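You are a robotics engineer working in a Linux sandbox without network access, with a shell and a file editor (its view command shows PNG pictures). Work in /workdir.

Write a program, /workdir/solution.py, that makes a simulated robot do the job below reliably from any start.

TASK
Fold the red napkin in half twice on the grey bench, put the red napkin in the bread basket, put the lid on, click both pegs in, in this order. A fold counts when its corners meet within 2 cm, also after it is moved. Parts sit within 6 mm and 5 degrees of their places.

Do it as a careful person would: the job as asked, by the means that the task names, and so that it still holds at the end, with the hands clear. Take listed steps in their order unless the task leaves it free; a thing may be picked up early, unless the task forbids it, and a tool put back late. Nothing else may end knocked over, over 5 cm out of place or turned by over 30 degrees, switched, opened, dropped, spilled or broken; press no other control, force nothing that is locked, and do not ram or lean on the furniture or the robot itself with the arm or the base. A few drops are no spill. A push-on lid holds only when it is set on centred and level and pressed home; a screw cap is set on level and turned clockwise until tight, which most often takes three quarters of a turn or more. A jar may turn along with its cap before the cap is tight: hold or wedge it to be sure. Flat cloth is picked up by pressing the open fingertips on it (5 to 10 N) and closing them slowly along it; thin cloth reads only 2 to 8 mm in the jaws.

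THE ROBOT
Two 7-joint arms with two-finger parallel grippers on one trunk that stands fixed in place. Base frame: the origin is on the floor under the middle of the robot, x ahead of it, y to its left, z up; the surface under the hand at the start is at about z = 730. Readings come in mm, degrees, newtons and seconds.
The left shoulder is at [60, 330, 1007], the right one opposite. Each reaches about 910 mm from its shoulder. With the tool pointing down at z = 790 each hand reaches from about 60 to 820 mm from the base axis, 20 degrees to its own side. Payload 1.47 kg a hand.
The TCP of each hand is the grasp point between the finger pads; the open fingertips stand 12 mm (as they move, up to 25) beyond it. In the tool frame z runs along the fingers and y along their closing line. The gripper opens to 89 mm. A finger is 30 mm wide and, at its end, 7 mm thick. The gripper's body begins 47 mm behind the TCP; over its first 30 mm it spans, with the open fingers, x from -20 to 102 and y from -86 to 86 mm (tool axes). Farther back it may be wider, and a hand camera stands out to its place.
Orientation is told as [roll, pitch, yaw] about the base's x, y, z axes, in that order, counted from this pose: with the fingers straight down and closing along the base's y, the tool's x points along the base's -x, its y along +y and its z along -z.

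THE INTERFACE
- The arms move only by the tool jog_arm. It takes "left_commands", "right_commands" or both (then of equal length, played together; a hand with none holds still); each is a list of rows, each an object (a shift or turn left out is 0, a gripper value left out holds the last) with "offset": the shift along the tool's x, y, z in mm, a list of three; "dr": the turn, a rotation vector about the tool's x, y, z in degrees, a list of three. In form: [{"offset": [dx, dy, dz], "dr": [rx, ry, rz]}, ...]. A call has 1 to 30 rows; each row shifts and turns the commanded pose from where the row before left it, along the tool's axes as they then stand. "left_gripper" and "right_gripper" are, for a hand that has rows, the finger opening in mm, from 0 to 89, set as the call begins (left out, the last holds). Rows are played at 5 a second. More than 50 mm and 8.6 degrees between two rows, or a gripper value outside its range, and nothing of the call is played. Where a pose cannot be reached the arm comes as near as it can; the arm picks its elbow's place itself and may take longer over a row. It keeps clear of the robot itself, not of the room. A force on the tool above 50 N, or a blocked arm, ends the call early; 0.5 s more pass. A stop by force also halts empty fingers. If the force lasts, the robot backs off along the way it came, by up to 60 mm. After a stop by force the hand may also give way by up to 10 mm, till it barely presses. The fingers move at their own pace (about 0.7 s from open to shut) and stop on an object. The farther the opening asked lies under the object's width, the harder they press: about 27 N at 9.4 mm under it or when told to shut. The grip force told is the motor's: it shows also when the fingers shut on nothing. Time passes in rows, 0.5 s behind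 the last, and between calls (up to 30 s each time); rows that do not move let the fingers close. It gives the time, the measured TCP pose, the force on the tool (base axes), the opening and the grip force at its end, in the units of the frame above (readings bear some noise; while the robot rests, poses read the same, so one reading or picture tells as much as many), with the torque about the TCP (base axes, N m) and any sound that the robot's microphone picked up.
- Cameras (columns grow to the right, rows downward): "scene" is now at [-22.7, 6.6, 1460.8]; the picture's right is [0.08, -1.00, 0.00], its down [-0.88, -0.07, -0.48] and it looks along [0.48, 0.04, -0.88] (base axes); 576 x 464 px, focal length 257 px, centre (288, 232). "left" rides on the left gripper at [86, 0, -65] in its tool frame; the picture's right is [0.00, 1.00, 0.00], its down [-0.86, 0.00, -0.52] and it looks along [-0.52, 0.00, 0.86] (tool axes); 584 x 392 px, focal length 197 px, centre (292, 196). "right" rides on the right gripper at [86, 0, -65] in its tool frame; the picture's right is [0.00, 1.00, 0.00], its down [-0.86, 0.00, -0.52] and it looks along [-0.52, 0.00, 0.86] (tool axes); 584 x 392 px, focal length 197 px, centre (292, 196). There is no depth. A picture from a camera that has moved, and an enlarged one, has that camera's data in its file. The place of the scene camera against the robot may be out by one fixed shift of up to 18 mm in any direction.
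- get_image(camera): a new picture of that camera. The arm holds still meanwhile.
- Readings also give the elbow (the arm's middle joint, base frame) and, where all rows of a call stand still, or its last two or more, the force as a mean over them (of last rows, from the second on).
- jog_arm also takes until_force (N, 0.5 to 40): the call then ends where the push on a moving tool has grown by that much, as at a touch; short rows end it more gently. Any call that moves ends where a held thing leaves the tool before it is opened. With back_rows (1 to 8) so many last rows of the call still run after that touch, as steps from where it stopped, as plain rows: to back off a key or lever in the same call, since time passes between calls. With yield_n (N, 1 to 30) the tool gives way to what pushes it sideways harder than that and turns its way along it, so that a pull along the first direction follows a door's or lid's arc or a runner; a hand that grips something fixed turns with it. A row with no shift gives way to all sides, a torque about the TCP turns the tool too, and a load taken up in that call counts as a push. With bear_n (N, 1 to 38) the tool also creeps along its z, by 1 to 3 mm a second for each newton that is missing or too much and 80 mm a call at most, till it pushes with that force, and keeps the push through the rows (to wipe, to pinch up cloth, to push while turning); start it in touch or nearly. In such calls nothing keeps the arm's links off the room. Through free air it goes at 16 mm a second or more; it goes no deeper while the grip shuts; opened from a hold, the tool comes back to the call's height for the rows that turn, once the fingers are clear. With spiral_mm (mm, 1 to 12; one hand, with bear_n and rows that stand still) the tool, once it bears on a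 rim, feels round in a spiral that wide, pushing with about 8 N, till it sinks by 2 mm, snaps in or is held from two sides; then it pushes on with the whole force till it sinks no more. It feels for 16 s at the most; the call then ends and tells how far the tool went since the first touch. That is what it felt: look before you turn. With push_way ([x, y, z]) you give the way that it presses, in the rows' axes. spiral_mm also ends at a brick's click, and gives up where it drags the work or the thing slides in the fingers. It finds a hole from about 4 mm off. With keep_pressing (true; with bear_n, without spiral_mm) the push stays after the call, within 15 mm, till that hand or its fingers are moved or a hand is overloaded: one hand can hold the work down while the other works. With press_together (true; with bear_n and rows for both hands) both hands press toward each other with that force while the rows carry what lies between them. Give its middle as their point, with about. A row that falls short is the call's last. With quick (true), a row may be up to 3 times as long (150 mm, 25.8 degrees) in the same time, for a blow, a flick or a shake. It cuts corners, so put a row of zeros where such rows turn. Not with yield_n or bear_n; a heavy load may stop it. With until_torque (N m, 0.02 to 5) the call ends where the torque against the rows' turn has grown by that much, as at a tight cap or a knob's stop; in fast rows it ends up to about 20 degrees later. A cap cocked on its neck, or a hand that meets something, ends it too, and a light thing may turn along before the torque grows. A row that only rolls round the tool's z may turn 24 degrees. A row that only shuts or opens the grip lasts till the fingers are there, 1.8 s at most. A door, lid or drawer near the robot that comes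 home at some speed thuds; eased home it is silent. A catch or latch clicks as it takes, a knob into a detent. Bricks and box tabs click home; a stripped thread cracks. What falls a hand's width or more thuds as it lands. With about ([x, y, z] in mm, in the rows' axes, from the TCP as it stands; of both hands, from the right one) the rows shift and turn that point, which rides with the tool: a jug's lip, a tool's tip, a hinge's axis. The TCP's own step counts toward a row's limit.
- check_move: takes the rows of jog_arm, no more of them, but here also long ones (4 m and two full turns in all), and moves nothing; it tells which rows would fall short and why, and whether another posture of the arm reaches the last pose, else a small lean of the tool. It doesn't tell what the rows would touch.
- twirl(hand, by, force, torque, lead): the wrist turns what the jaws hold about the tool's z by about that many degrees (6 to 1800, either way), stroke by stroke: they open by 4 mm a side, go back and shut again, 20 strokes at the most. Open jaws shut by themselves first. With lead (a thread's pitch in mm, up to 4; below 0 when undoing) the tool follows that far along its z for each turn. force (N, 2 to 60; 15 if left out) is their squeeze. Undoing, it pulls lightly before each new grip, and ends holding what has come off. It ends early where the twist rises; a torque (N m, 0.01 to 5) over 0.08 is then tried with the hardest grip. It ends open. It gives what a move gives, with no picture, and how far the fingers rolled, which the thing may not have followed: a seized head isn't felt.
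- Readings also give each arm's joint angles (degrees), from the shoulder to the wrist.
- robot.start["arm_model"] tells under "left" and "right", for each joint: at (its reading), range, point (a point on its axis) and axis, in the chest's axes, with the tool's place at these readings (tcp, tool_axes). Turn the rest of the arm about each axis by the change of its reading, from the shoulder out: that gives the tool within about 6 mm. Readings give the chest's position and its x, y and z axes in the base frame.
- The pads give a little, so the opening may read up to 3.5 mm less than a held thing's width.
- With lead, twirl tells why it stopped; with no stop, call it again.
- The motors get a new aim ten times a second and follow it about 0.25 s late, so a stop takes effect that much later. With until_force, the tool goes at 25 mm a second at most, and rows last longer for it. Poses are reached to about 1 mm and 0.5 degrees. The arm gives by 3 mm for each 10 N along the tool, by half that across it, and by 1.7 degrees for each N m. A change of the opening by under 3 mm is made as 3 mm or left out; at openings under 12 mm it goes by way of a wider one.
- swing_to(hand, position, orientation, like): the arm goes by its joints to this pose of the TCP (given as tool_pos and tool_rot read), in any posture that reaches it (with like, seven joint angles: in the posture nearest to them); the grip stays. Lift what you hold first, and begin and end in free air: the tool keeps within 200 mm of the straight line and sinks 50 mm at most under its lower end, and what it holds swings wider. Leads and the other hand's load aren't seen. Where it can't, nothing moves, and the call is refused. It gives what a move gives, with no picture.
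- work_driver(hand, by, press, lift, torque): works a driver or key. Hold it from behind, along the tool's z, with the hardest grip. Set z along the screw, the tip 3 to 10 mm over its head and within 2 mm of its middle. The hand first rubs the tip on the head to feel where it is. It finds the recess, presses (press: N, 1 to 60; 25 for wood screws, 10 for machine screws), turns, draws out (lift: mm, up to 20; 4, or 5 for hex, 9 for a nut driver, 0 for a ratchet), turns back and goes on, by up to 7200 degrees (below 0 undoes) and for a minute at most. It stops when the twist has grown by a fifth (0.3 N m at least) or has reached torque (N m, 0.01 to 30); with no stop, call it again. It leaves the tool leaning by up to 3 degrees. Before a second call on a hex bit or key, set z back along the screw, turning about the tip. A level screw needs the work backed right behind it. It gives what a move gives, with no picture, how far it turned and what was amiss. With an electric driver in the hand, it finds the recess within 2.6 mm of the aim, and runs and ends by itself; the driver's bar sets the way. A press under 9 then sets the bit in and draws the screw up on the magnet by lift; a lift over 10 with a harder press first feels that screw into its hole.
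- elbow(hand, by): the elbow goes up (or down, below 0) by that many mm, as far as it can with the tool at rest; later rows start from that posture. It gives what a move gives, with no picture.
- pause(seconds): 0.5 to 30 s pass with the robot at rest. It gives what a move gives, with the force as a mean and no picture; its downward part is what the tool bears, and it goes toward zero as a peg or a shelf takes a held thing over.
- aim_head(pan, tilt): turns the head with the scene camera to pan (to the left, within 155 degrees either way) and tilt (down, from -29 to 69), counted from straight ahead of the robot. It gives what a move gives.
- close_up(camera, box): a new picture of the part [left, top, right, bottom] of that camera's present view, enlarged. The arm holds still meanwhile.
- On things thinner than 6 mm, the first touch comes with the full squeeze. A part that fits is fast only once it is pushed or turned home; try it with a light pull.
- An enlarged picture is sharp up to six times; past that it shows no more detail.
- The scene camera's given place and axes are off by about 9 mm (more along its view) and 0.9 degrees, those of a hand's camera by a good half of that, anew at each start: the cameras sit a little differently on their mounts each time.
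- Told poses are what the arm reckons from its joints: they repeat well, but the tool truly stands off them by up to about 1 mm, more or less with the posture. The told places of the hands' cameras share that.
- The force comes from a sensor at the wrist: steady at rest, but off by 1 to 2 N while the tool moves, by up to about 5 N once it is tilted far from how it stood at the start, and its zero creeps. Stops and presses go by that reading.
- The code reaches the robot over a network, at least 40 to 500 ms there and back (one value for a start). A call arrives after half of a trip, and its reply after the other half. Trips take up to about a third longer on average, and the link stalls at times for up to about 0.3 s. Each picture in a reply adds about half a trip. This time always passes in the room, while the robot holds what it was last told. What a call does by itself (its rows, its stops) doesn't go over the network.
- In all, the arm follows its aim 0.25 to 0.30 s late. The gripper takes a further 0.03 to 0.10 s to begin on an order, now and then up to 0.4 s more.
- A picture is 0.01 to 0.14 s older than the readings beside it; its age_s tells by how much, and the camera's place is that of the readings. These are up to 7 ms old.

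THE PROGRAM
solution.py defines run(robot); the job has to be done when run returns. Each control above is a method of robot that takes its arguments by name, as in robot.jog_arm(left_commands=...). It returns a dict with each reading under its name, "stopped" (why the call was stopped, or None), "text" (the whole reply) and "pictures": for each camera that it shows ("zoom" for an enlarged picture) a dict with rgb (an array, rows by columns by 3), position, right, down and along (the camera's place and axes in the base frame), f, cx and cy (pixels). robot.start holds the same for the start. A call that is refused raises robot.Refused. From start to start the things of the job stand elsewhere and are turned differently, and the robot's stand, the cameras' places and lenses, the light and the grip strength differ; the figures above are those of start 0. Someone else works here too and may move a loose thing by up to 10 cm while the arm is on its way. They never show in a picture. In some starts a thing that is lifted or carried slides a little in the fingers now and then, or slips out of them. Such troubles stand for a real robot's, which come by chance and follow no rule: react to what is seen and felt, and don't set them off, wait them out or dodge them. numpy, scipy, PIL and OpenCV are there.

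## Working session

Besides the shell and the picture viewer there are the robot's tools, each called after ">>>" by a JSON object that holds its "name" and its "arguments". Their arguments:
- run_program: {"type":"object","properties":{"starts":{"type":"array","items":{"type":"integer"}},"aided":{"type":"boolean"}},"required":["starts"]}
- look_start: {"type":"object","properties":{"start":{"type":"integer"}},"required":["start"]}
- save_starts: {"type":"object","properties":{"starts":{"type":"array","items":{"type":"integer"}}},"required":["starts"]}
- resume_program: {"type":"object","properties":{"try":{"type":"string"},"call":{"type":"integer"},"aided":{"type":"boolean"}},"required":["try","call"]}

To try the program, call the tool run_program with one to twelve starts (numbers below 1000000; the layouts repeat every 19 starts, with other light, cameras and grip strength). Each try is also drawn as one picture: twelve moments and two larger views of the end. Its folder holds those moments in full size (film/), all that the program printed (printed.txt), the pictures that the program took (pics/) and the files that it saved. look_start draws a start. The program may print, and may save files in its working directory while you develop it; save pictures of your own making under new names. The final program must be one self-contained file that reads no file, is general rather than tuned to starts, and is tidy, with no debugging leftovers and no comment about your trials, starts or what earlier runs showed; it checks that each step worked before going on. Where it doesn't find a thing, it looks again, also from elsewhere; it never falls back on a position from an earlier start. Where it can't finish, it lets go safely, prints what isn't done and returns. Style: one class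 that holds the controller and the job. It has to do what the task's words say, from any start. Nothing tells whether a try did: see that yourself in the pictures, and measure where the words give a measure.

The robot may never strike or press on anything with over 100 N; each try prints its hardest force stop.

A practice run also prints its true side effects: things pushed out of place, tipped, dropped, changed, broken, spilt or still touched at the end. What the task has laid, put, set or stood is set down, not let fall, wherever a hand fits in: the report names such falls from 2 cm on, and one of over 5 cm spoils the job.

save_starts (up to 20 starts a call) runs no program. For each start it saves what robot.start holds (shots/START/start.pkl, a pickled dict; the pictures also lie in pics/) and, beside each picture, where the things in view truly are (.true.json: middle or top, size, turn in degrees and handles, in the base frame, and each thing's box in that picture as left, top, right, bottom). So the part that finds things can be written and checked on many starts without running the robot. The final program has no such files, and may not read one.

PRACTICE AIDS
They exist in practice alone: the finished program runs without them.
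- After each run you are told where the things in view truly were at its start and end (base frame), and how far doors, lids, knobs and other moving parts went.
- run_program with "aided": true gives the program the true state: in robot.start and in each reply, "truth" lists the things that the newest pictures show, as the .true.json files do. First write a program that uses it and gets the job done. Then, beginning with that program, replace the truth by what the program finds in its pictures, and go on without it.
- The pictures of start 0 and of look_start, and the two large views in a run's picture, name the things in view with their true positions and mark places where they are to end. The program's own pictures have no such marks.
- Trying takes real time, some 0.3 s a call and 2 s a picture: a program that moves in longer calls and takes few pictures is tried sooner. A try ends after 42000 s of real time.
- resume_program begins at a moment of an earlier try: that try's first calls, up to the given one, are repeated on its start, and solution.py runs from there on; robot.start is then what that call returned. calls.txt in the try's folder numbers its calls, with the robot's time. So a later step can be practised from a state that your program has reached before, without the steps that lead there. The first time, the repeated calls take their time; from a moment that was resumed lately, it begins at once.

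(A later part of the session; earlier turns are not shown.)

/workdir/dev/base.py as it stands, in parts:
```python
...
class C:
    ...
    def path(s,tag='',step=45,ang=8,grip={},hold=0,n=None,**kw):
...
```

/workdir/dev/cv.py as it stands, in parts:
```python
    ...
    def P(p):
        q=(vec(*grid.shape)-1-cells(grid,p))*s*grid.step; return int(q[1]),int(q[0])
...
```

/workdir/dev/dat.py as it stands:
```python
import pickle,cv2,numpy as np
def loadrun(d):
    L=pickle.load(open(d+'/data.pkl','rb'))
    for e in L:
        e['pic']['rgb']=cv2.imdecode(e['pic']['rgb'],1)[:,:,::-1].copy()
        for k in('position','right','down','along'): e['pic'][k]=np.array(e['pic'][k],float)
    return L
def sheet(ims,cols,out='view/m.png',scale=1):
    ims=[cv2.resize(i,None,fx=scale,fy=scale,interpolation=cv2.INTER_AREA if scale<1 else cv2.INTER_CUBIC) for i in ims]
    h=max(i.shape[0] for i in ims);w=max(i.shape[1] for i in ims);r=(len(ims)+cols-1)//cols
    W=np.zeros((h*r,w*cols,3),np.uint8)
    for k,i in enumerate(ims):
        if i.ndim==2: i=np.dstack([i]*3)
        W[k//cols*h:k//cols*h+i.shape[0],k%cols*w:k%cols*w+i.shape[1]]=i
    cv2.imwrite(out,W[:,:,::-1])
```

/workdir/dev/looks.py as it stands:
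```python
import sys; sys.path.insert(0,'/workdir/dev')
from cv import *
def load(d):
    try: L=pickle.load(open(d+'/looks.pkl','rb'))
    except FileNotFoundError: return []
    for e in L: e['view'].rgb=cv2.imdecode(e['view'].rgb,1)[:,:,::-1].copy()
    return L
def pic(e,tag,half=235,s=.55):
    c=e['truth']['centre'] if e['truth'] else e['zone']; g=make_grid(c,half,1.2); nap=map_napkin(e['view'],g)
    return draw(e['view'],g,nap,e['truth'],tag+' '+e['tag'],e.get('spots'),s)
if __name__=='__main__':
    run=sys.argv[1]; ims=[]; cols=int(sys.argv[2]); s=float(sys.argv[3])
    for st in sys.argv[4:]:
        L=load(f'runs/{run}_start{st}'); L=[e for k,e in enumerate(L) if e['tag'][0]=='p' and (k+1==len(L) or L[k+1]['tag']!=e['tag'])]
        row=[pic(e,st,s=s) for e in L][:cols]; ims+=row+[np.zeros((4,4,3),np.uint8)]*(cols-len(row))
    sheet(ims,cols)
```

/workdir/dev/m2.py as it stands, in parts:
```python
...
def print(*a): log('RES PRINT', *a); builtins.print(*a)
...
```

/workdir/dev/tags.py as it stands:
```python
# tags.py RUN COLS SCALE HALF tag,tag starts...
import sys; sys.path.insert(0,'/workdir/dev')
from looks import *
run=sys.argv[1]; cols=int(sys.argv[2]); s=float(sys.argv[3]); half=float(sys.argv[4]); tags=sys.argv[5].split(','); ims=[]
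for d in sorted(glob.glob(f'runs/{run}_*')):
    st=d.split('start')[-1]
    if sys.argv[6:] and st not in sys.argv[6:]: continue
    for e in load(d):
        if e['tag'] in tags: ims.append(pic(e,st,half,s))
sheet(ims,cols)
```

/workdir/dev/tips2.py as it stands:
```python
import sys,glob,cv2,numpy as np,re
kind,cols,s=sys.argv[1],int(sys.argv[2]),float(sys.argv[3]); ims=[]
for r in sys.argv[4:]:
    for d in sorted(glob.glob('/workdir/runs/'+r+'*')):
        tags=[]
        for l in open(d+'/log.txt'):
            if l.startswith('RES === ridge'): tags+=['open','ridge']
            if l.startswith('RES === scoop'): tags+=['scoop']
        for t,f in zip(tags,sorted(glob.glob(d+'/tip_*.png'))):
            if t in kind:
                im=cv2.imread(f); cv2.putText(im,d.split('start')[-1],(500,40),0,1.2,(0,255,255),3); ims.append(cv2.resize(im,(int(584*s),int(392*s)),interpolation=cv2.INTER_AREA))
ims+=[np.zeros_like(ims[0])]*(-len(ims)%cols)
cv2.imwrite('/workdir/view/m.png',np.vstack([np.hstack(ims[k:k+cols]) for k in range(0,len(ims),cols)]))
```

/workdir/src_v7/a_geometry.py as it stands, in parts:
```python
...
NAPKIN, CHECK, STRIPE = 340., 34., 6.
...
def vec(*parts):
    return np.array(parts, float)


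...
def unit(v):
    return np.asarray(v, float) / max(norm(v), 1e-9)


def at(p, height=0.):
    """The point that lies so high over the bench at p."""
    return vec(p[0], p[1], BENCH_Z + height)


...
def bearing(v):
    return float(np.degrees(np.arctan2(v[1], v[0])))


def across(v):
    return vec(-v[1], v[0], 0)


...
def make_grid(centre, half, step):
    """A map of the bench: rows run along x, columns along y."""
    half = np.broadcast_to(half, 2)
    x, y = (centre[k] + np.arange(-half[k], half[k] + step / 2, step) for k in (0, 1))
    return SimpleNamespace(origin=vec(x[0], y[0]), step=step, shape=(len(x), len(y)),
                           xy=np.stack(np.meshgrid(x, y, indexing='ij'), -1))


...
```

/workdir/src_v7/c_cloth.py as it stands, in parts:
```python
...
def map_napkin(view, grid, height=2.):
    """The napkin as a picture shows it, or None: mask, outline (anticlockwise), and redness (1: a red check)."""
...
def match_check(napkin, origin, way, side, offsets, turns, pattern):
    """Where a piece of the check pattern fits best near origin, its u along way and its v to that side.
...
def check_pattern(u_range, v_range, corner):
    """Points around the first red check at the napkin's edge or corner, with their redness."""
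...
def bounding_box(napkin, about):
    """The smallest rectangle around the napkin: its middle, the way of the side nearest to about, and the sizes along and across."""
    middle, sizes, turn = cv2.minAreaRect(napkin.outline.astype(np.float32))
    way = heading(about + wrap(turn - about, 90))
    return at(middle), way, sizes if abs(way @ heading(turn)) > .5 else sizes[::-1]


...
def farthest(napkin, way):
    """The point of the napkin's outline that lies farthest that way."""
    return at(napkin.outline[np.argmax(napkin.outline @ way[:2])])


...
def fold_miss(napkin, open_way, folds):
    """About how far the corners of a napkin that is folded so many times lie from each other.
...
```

```bash
cd /workdir; cat dev/lib.py; cat > dev/t8.py <<'E'
import sys; sys.path.insert(0,'/workdir/dev')
from looks import *
def parts(napkin, open_way, folds):
    centre, way, sizes = bounding_box(napkin, bearing(open_way))
    wanted = vec(NAPKIN / 2, NAPKIN / folds)
    pattern = check_pattern((6, 74), (6, 74), False); s='fill %.2f size %s'%(napkin.area/sizes[0]/sizes[1],(sizes-wanted).round().astype(int))
    for side in (1, -1)[:3 - folds]:
        corner, out = centre + (sizes[0] * way + side * sizes[1] * across(way)) / 2, unit(way + side * across(way))
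        fit, origin, w = match_check(napkin, corner, -way, side, [np.arange(-3, 26, 1.5)] * 2, range(-9, 10, 3), pattern)
        s+=' |%s fit %.2f org(%d,%d) far %d'%('LR'[side<0],fit,(origin-corner)@way,side*(origin-corner)@across(way),(corner - farthest(napkin, out)) @ out)
    return s
kind=sys.argv[1]
for run in sys.argv[2:]:
  for d in sorted(glob.glob(f'runs/{run}_*')):
    for e in load(d):
        if e['tag']==kind and e['truth']:
            Q=np.array(e['truth']['own_corners']); w=e['way']; m=Q.mean(0); folds=1 if kind=='half' else 2
            nap=map_napkin(e['view'],make_grid(at(e['truth']['centre']),(290,250) if kind!='stowed' else 190,1.2),10. if kind=='stowed' else 2.)
            D=spatial.distance.squareform(spatial.distance.pdist(Q)); err=np.sort(D,1)[:,1].max() if folds==1 else D.max()
            print(d[5:8],d[-2:],'true %2d seen %2d'%(err,min(99,fold_miss(nap,w,folds))),parts(nap,w,folds),'z',(Q[:,2]-730).astype(int))
E
python dev/t8.py half 099 112 116
```

```text
import sys,pickle,json,glob,time; sys.path.insert(0,'/workdir/dev')
from dat import *
for _f in sorted(glob.glob('/workdir/src/[a-c]_*.py')): exec(open(_f).read())
show=lambda im:np.ascontiguousarray(np.clip(im[::-1,::-1],0,255).astype(np.uint8))
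np.set_printoptions(suppress=True,linewidth=200)
099 19 true 13 seen 19 fill 0.97 size [ 5 13] |L fit 0.96 org(-3,-4) far 5 |R fit 0.97 org(-2,-10) far 8 z [1 1 1 2]
099 19 true  2 seen  7 fill 0.98 size [4 8] |L fit 0.96 org(-1,-1) far 9 |R fit 0.97 org(-1,-7) far 6 z [1 1 1 1]
099 21 true  9 seen  9 fill 0.98 size [6 8] |L fit 0.97 org(-10,-3) far 7 |R fit 0.95 org(-9,-7) far 5 z [7 4 1 1]
099 22 true  9 seen 12 fill 0.98 size [ 5 10] |L fit 0.97 org(-3,-2) far 3 |R fit 0.98 org(-7,-6) far 9 z [ 1  2 15 13]
099 25 true  7 seen  8 fill 0.97 size [6 7] |L fit 0.97 org(-7,-7) far 8 |R fit 0.93 org(-11,-2) far 9 z [1 9 3 1]
099 25 true 12 seen 11 fill 0.97 size [7 9] |L fit 0.96 org(-7,-1) far 8 |R fit 0.97 org(-7,-6) far 10 z [2 1 1 1]
099 25 true 26 seen 99 fill 0.81 size [  -2 -128] |L fit 0.32 org(-28,-22) far 31 |R fit 0.46 org(1,-22) far 8 z [1 1 1 1]
099 27 true 29 seen 29 fill 0.91 size [10 17] |L fit 0.96 org(-14,-3) far 11 |R fit 0.96 org(-12,-17) far 20 z [1 1 5 6]
099 31 true  8 seen 10 fill 0.97 size [7 7] |L fit 0.95 org(-4,-8) far 13 |R fit 0.96 org(-6,1) far 7 z [1 4 5 1]
099 32 true 56 seen 23 fill 0.97 size [ 5 16] |L fit 0.95 org(-7,-9) far 10 |R fit 0.96 org(-7,-5) far 8 z [1 3 1 1]
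099 33 true  2 seen 12 fill 0.98 size [ 6 10] |L fit 0.97 org(-2,-1) far 5 |R fit 0.96 org(-4,-8) far 8 z [1 1 2 2]
099 34 true 14 seen 13 fill 0.96 size [ 5 11] |L fit 0.97 org(-7,-6) far 6 |R fit 0.95 org(-13,-6) far 13 z [3 4 1 1]
099 34 true 13 seen 13 fill 0.96 size [ 6 10] |L fit 0.96 org(-7,-5) far 8 |R fit 0.92 org(-6,-11) far 9 z [ 8 11  2  6]
099 35 true  5 seen  9 fill 0.99 size [6 8] |L fit 0.96 org(-7,-6) far 6 |R fit 0.91 org(-10,-2) far 6 z [1 2 1 1]
099 36 true 12 seen 15 fill 0.95 size [ 9 10] |L fit 0.97 org(-11,-3) far 9 |R fit 0.96 org(-13,-8) far 10 z [1 8 1 1]
099 37 true  5 seen  9 fill 0.98 size [5 9] |L fit 0.96 org(-5,-4) far 7 |R fit 0.94 org(-7,-4) far 8 z [1 1 1 1]
112 40 true  5 seen  9 fill 0.98 size [5 9] |L fit 0.97 org(-5,-7) far 7 |R fit 0.94 org(-10,-2) far 5 z [1 2 1 1]
112 40 true 15 seen 99 fill 0.92 size [  11 -196] |L fit 0.54 org(-15,-10) far 14 |R fit 0.56 org(-7,-8) far 10 z [2 3 1 2]
112 41 true 25 seen 14 fill 0.97 size [ 6 11] |L fit 0.96 org(-7,-6) far 8 |R fit 0.95 org(-8,-7) far 7 z [ 1 16  2  1]
112 41 true 21 seen 13 fill 0.97 size [ 6 11] |L fit 0.95 org(-5,0) far 9 |R fit 0.90 org(-2,-10) far 13 z [ 1  1  1 14]
112 41 true 11 seen 99 fill 0.74 size [  22 -137] |L fit 0.95 org(0,-1) far 7 |R fit 0.17 org(-10,-18) far 38 z [1 1 2 2]
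112 43 true  4 seen  6 fill 0.98 size [5 7] |L fit 0.97 org(-2,-1) far 5 |R fit 0.95 org(-3,-6) far 6 z [1 2 2 1]
112 44 true  6 seen  8 fill 0.97 size [7 7] |L fit 0.96 org(-5,-1) far 7 |R fit 0.97 org(-2,-5) far 11 z [1 1 1 2]
112 45 true 13 seen 16 fill 0.98 size [ 6 12] |L fit 0.96 org(-7,-7) far 9 |R fit 0.96 org(-7,-6) far 6 z [ 6  4  1 14]
112 47 true  7 seen 14 fill 0.98 size [ 5 11] |L fit 0.97 org(-5,-7) far 9 |R fit 0.98 org(-7,-6) far 7 z [1 9 5 1]
112 47 true 13 seen 16 fill 0.98 size [ 6 12] |L fit 0.98 org(-3,-4) far 5 |R fit 0.96 org(-2,-8) far 11 z [ 1  8 14  1]
112 48 true  6 seen  8 fill 0.97 size [7 7] |L fit 0.98 org(-10,-3) far 7 |R fit 0.94 org(-11,-3) far 8 z [2 1 1 1]
112 48 true 13 seen 99 fill 0.89 size [  12 -189] |L fit 0.69 org(-17,-24) far 22 |R fit 0.54 org(-12,-10) far 12 z [2 1 1 2]
112 49 true  9 seen  6 fill 0.97 size [7 5] |L fit 0.97 org(-4,-1) far 5 |R fit 0.94 org(-5,-3) far 9 z [1 2 5 1]
112 50 true  4 seen 15 fill 0.97 size [ 5 12] |L fit 0.96 org(-10,-5) far 8 |R fit 0.94 org(-7,-6) far 12 z [5 4 1 2]
112 51 true  9 seen 15 fill 0.98 size [ 6 11] |L fit 0.97 org(-7,-7) far 6 |R fit 0.97 org(-7,-4) far 5 z [3 1 1 6]
112 51 true  6 seen 16 fill 0.98 size [ 6 12] |L fit 0.97 org(-7,-9) far 11 |R fit 0.96 org(-7,-6) far 10 z [6 5 1 3]
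116 54 true  3 seen 11 fill 0.98 size [6 9] |L fit 0.98 org(-3,-3) far 8 |R fit 0.96 org(-4,-9) far 6 z [1 1 1 2]
116 54 true  4 seen 13 fill 0.98 size [ 5 10] |L fit 0.97 org(-7,-7) far 9 |R fit 0.95 org(-7,-5) far 8 z [1 1 1 1]
116 54 true 24 seen 99 fill 0.90 size [15 -9] |L fit 0.57 org(-5,-25) far 14 |R fit 0.96 org(-3,-17) far 13 z [1 1 1 1]
116 55 true 10 seen  8 fill 0.95 size [5 7] |L fit 0.98 org(-8,-1) far 7 |R fit 0.96 org(-10,-6) far 9 z [1 5 1 1]
116 55 true 14 seen  6 fill 0.97 size [5 7] |L fit 0.97 org(-8,-1) far 7 |R fit 0.97 org(-6,-6) far 8 z [2 8 5 1]
116 56 true  7 seen 10 fill 0.98 size [7 8] |L fit 0.96 org(-9,-5) far 7 |R fit 0.94 org(-10,-2) far 9 z [1 1 1 1]
116 58 true  3 seen 10 fill 0.97 size [5 9] |L fit 0.95 org(0,-5) far 6 |R fit 0.95 org(-2,-9) far 6 z [1 1 1 4]
116 58 true  4 seen 99 fill 0.87 size [ 18 -22] |L fit 0.92 org(0,-21) far 18 |R fit 0.96 org(-1,-25) far 17 z [1 1 1 4]
116 60 true  8 seen  9 fill 0.97 size [7 8] |L fit 0.96 org(-2,-2) far 6 |R fit 0.96 org(-2,-7) far 11 z [1 1 8 1]
116 61 true 34 seen 13 fill 0.97 size [ 6 10] |L fit 0.96 org(-10,-6) far 8 |R fit 0.92 org(-4,-8) far 9 z [27 13  1  2]
116 62 true  9 seen 14 fill 0.97 size [ 6 11] |L fit 0.96 org(-4,-3) far 7 |R fit 0.94 org(-1,-10) far 6 z [ 4  9 10  1]
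116 63 true 21 seen 16 fill 0.98 size [ 6 12] |L fit 0.97 org(-7,-10) far 5 |R fit 0.96 org(-7,-3) far 6 z [23  2  2  3]
116 64 true 17 seen 18 fill 0.98 size [ 5 13] |L fit 0.97 org(-7,-9) far 6 |R fit 0.98 org(-6,-6) far 6 z [15  6  4 12]
116 65 true  8 seen  7 fill 0.96 size [5 7] |L fit 0.97 org(-7,-7) far 8 |R fit 0.96 org(-10,-3) far 7 z [2 1 1 3]
116 65 true  6 seen 17 fill 0.98 size [ 7 12] |L fit 0.96 org(-8,-6) far 10 |R fit 0.94 org(-8,-5) far 7 z [1 1 6 8]
116 66 true  9 seen 17 fill 0.96 size [ 7 12] |L fit 0.96 org(-11,-5) far 8 |R fit 0.94 org(-9,-9) far 5 z [1 3 1 1]
116 66 true 10 seen 20 fill 0.97 size [ 7 14] |L fit 0.97 org(-10,-5) far 9 |R fit 0.97 org(-9,-9) far 8 z [1 7 1 1]
```

```bash
cd /workdir; python dev/t8.py quarter 099 112 116 | cut -c1-120; python dev/t8.py stowed 099 112 116 | cut -c1-120; grep -B3 "RES === quarter true 60" runs/112_start47/log.txt | cut -c1-160; grep "RES hanging" runs/112_start47/log.txt | head -2
```

```text
099 19 true 50 seen 37 fill 0.91 size [22  9] |L fit 0.91 org(-25,-7) far 20 z [6 2 4 2]
099 21 true 49 seen 47 fill 0.91 size [26 14] |L fit 0.97 org(-24,-16) far 21 z [ 1 13  6  7]
099 22 true 41 seen  7 fill 0.95 size [7 6] |L fit 0.95 org(-10,-2) far 8 z [1 7 1 1]
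099 25 true 23 seen 25 fill 0.96 size [17  5] |L fit 0.96 org(-16,-5) far 6 z [ 1 12  4  1]
099 31 true 16 seen 29 fill 0.96 size [14 15] |L fit 0.96 org(-13,0) far 8 z [ 1 14  8  1]
099 33 true 13 seen  7 fill 0.98 size [5 8] |L fit 0.97 org(-8,-4) far 7 z [4 4 1 5]
099 34 true 150 seen 99 fill 0.87 size [23 36] |L fit 0.39 org(-4,-9) far 35 z [1 2 1 1]
099 34 true 23 seen 18 fill 0.95 size [11 10] |L fit 0.93 org(-11,-7) far 7 z [ 1 17 12  1]
099 35 true  8 seen 11 fill 0.98 size [9 6] |L fit 0.94 org(-6,-7) far 6 z [1 5 2 1]
099 36 true 18 seen 25 fill 0.96 size [16  7] |L fit 0.97 org(-17,-3) far 7 z [ 1 10  5  1]
099 37 true  9 seen 10 fill 0.97 size [8 8] |L fit 0.94 org(-4,-7) far 9 z [1 2 3 1]
112 41 true 27 seen 13 fill 0.98 size [11  4] |L fit 0.94 org(-8,-6) far 4 z [ 1 19  8  2]
112 43 true 10 seen  9 fill 0.98 size [5 8] |L fit 0.95 org(-7,-6) far 8 z [1 1 1 6]
112 43 true 26 seen 28 fill 0.92 size [ 5 18] |L fit 0.94 org(-9,-25) far 8 z [1 1 2 6]
112 44 true 14 seen  8 fill 0.98 size [6 7] |L fit 0.98 org(-8,-4) far 11 z [2 1 1 3]
112 45 true 16 seen  9 fill 0.98 size [8 7] |L fit 0.98 org(-4,-7) far 4 z [ 1  1  4 16]
112 47 true 60 seen 99 fill 0.87 size [23 32] |L fit 0.47 org(-9,-27) far 23 z [2 8 5 1]
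112 47 true 12 seen 12 fill 0.97 size [9 7] |L fit 0.96 org(-10,-1) far 11 z [ 1 11  1  1]
112 49 true  9 seen 12 fill 0.97 size [ 6 10] |L fit 0.95 org(-10,-4) far 10 z [1 2 1 1]
112 50 true 12 seen  9 fill 0.97 size [6 9] |L fit 0.95 org(-3,-10) far 9 z [1 1 2 2]
112 51 true 17 seen 15 fill 0.98 size [11  7] |L fit 0.97 org(-8,-7) far 9 z [1 1 1 8]
112 51 true 13 seen 14 fill 0.97 size [9 9] |L fit 0.97 org(-7,-8) far 12 z [2 1 2 6]
116 54 true 10 seen 10 fill 0.98 size [6 9] |L fit 0.96 org(-9,-5) far 8 z [3 2 2 6]
116 54 true 11 seen 11 fill 0.93 size [6 4] |L fit 0.97 org(-14,-3) far 9 z [2 1 2 5]
116 54 true 12 seen 11 fill 0.92 size [7 2] |L fit 0.96 org(-14,-3) far 7 z [3 2 2 5]
116 55 true 38 seen 34 fill 0.93 size [17 16] |L fit 0.96 org(-13,-16) far 17 z [1 7 4 1]
116 55 true 16 seen  8 fill 0.98 size [8 6] |L fit 0.97 org(-4,-7) far 6 z [ 1 10 10  6]
116 56 true 14 seen  7 fill 0.98 size [7 6] |L fit 0.96 org(-6,-7) far 7 z [1 2 1 1]
116 56 true 13 seen 10 fill 0.91 size [9 4] |L fit 0.96 org(-7,-7) far 6 z [1 3 2 2]
116 56 true 19 seen 99 fill 0.89 size [10 -1] |L fit 0.90 org(-14,-10) far 11 z [1 3 3 2]
116 60 true 16 seen 11 fill 0.96 size [7 9] |L fit 0.96 org(-10,-1) far 10 z [2 1 1 1]
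116 61 true 35 seen  7 fill 0.98 size [7 6] |L fit 0.97 org(-4,-7) far 4 z [ 1  1  2 26]
116 61 true 30 seen 10 fill 0.92 size [9 5] |L fit 0.94 org(-9,-11) far 13 z [ 1  1  1 26]
116 61 true 31 seen 16 fill 0.93 size [9 5] |L fit 0.97 org(-18,-8) far 9 z [ 1  1  4 22]
116 61 true 31 seen 18 fill 0.91 size [10  7] |L fit 0.99 org(-20,-9) far 7 z [ 1  1 13 22]
116 62 true 25 seen 19 fill 0.95 size [13  9] |L fit 0.96 org(-17,-1) far 11 z [ 7 13  1  2]
116 63 true 13 seen 10 fill 0.98 size [7 8] |L fit 0.96 org(-4,-8) far 5 z [ 1  9 11 12]
116 63 true 14 seen 11 fill 0.93 size [9 4] |L fit 0.96 org(-10,-5) far 7 z [ 1 11 13 11]
116 65 true 121 seen 99 fill 0.82 size [34 29] |L fit 0.16 org(-2,-21) far 42 z [1 1 9 1]
099 33 true 11 seen  9 fill 0.91 size [6 8] |L fit 0.98 org(-10,-6) far 9 z [ 9  8  5 10]
112 44 true 11 seen 12 fill 0.93 size [10  5] |L fit 0.96 org(-13,-5) far 11 z [6 5 5 7]
112 45 true 16 seen 15 fill 0.93 size [11  6] |L fit 0.98 org(-10,-5) far 5 z [ 5  5  8 20]
112 49 true  9 seen  7 fill 0.95 size [8 4] |L fit 0.97 org(-10,-2) far 9 z [5 6 5 5]
112 50 true 13 seen  9 fill 0.93 size [9 4] |L fit 0.94 org(-9,-5) far 6 z [5 5 6 8]
112 51 true 50 seen 99 fill 0.88 size [ 8 37] |L fit 0.80 org(-27,-10) far 24 z [8 5 5 8]
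116 54 true 33 seen 99 fill 0.88 size [10  9] |L fit 0.59 org(-1,1) far 11 z [5 5 5 9]
116 55 true 32 seen 20 fill 0.92 size [14  5] |L fit 0.73 org(1,-7) far 11 z [ 5 13 15 20]
116 60 true 31 seen 11 fill 0.93 size [4 0] |L fit 0.98 org(-10,-4) far 14 z [5 5 5 6]
116 63 true 19 seen 17 fill 0.92 size [10 10] |L fit 0.96 org(-8,-15) far 9 z [ 5 16 15 15]
RES f2 call 149 t 354 sides 60 3 48 11 diag 59 49 open 0.29 top 17.0
RES quarter call 149 t 354 sides 60 3 48 11 diag 59 49 open 0.29 top 17.0
MARK quarter149 call 149 t 353.6
RES === quarter true 60 seen 99
RES hanging [[363, 297, 33], [670, 153, 30], [663, 136, 27], [368, 297, 28]] max 340 open 0.1 top 198.0 op 2.0 2.3
RES hanging [[685, 252, 54], [702, 211, 16], [692, 216, 13], [681, 245, 51]] max 58 open 0.05 top 200.0 op 3.5 2.7
```

```bash
cd /workdir; python dev/tips2.py open,ridge 8 .3 112_start47 112_start40 112_start41 112_start43 112_start48 112_start51 112_start49 112_start50; ls runs/112_start47/tip*; cp view/m.png view/a.png; python dev/tags.py 112 4 .8 200 half,quarter 47
```

```text
runs/112_start47/tip_01.png
runs/112_start47/tip_02.png
runs/112_start47/tip_03.png
runs/112_start47/tip_04.png
runs/112_start47/tip_05.png
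```

View /workdir/view/a.png

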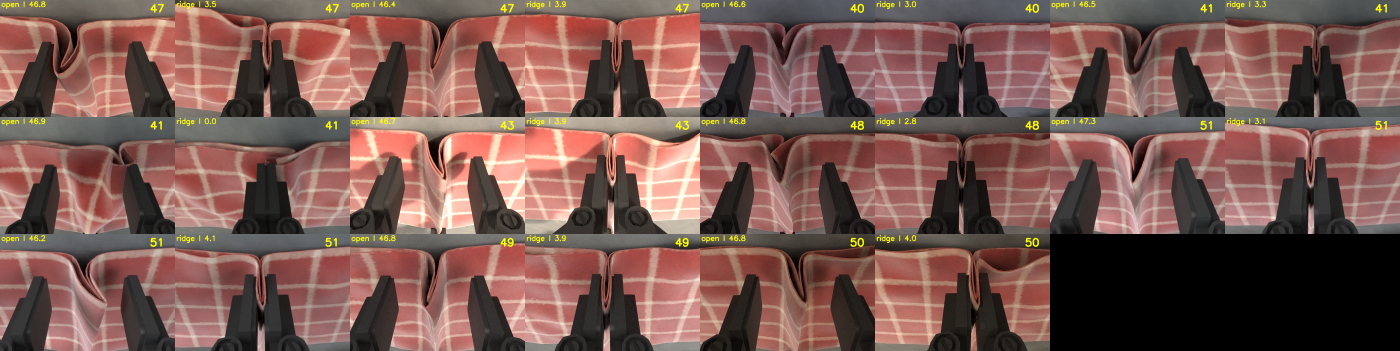

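```bash
cd /workdir; cat > dev/t9.py <<'E'
import sys; sys.path.insert(0,'/workdir/dev')
from looks import *
for run in sys.argv[1:]:
  for d in sorted(glob.glob(f'runs/{run}_*')):
    order=None; seen=0
    for e in load(d):
        if not e['truth']: continue
        Q=np.array(e['truth']['own_corners'])
        if e['tag']=='half':
            w=e['way']; m=Q.mean(0); v=(Q-m)@across(w); u=(Q-m)@w
            L=sorted([i for i in range(4) if v[i]>0],key=lambda i:Q[i,2]); R=sorted([i for i in range(4) if v[i]<0],key=lambda i:Q[i,2])
            if len(L)!=2: order=None; continue
            # limp corners: bottom left, top right
            L=[i for i in L if i%2]+[i for i in L if not i%2]; R=[i for i in R if not i%2]+[i for i in R if i%2]
            if len(set(i%2 for i in L))<2: order=None; continue
            order=[R[0],R[1],L[1],L[0]]; seen=0
            h='half R(%d,%d) L(%d,%d)'%(-(v[R[1]]-v[R[0]]),u[R[1]]-u[R[0]],v[L[0]]-v[L[1]],u[L[0]]-u[L[1]])
            print(d[5:8],d[-2:],h.ljust(26),end='\n')
        if e['tag'] in('quarter','stowed') and order:
            nap=map_napkin(e['view'],make_grid(at(e['truth']['centre']),(290,250) if e['tag']!='stowed' else 190,1.2),10. if e['tag']=='stowed' else 2.)
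            _,w,_=bounding_box(nap,bearing(e['way'])); P=Q[order]-Q[order[0]]
            print('          ',e['tag'].ljust(8),'%3d'%spatial.distance.pdist(Q).max(),' '.join(('(%d,%d,%d)'%(p@w,p@across(w),p[2])).ljust(13) for p in P[1:]))
E
python dev/t9.py 112 116 | grep -B1 "quarter\|stowed" | grep -v "^--"
```

```text
112 41 half R(-17,-11) L(-3,-3)  
           quarter   27 (-15,-12,11)  (-8,4,-7)     (2,-3,-6)    
112 43 half R(0,2) L(2,-3)       
           quarter   10 (0,0,5)       (-7,5,0)      (0,0,0)      
           quarter   26 (-1,-10,5)    (-8,15,1)     (-1,9,0)     
112 44 half R(0,-6) L(0,0)       
           quarter   14 (-5,-5,1)     (-13,3,-1)    (-3,-1,-1)   
           stowed    11 (-9,-5,1)     (-7,0,-1)     (-1,-3,-1)   
112 45 half R(-3,-2) L(-4,-1)    
           quarter   16 (-2,0,12)     (-8,1,-3)     (-1,-6,-3)   
           stowed    16 (-6,1,12)     (-7,2,-3)     (-1,-3,-3)   
112 47 half R(-4,1) L(-1,-7)     
           quarter   60 (0,-1,3)      (-48,33,-3)   (-40,26,-4)  
112 47 half R(-2,-5) L(2,-3)     
           quarter   12 (-5,-4,10)    (-6,1,0)      (1,-7,0)     
112 49 half R(-1,-1) L(-2,-7)    
           quarter    9 (-1,-2,1)     (-5,-3,0)     (-1,-8,0)    
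           stowed     9 (-6,0,1)      (-3,-4,0)     (-2,-7,0)    
112 50 half R(-2,-3) L(0,-2)     
           quarter   12 (1,-4,0)      (-3,7,-1)     (5,3,-1)     
           stowed    13 (-8,-1,2)     (-1,5,-1)     (4,3,-1)     
112 51 half R(0,0) L(0,-8)       
           quarter   17 (-6,4,7)      (-9,6,0)      (1,-7,0)     
112 51 half R(-5,-3) L(0,-3)     
           quarter   13 (-1,-5,4)     (-9,3,0)      (0,-3,-1)    
           stowed    50 (-3,-8,3)     (-25,36,3)    (-2,1,0)     
116 54 half R(-1,1) L(2,-2)      
           quarter   10 (0,0,3)       (-8,3,-1)     (0,-2,-1)    
           quarter   11 (-10,4,3)     (-8,3,0)      (-1,-1,-1)   
           quarter   12 (-11,4,2)     (-7,5,-1)     (-1,-1,-1)   
           stowed    33 (-31,5,4)     (-9,-5,0)     (-1,-7,0)    
116 55 half R(-7,5) L(-4,-7)     
           quarter   38 (-13,9,3)     (-29,23,-3)   (-23,22,-3)  
116 55 half R(-10,10) L(-2,-2)   
           quarter   16 (-7,5,0)      (-10,8,-9)    (0,1,-4)     
           stowed    32 (-2,-9,-2)    (-8,20,-10)   (-5,15,5)    
116 56 half R(-6,3) L(-5,0)      
           quarter   14 (-8,4,1)      (-13,5,0)     (-4,2,0)     
           quarter   13 (-12,4,1)     (-8,7,-1)     (-2,3,0)     
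           quarter   19 (-18,4,0)     (-5,9,-2)     (-3,2,-1)    
116 60 half R(-8,2) L(0,0)       
           quarter   16 (-10,5,-1)    (-6,1,-1)     (3,-1,-1)    
           stowed    31 (-15,6,0)     (-4,-2,0)     (4,-16,1)    
116 61 half R(2,33) L(-8,-29)    
           quarter   35 (-5,9,24)     (-7,10,-1)    (-6,-15,-1)  
           quarter   30 (-8,3,25)     (-6,11,0)     (-4,-13,0)   
           quarter   31 (-17,4,18)    (-7,9,-3)     (-6,-15,-3)  
           quarter   31 (-18,3,9)     (-7,10,-12)   (-5,-14,-12) 
116 62 half R(-4,1) L(0,-1)      
           quarter   25 (-15,8,6)     (-18,5,-6)    (0,-9,-5)    
116 63 half R(-4,1) L(-3,-2)     
           quarter   13 (-3,0,1)      (-9,0,-10)    (-2,-2,-2)   
           quarter   14 (-9,5,-2)     (-7,2,-12)    (-2,-2,-2)   
           stowed    19 (-8,0,0)      (-11,12,-10)  (-6,2,1)     
116 65 half R(2,5) L(-2,-7)      
           quarter  121 (-52,109,-8)  (-48,84,-8)   (-65,-2,-8)  
```

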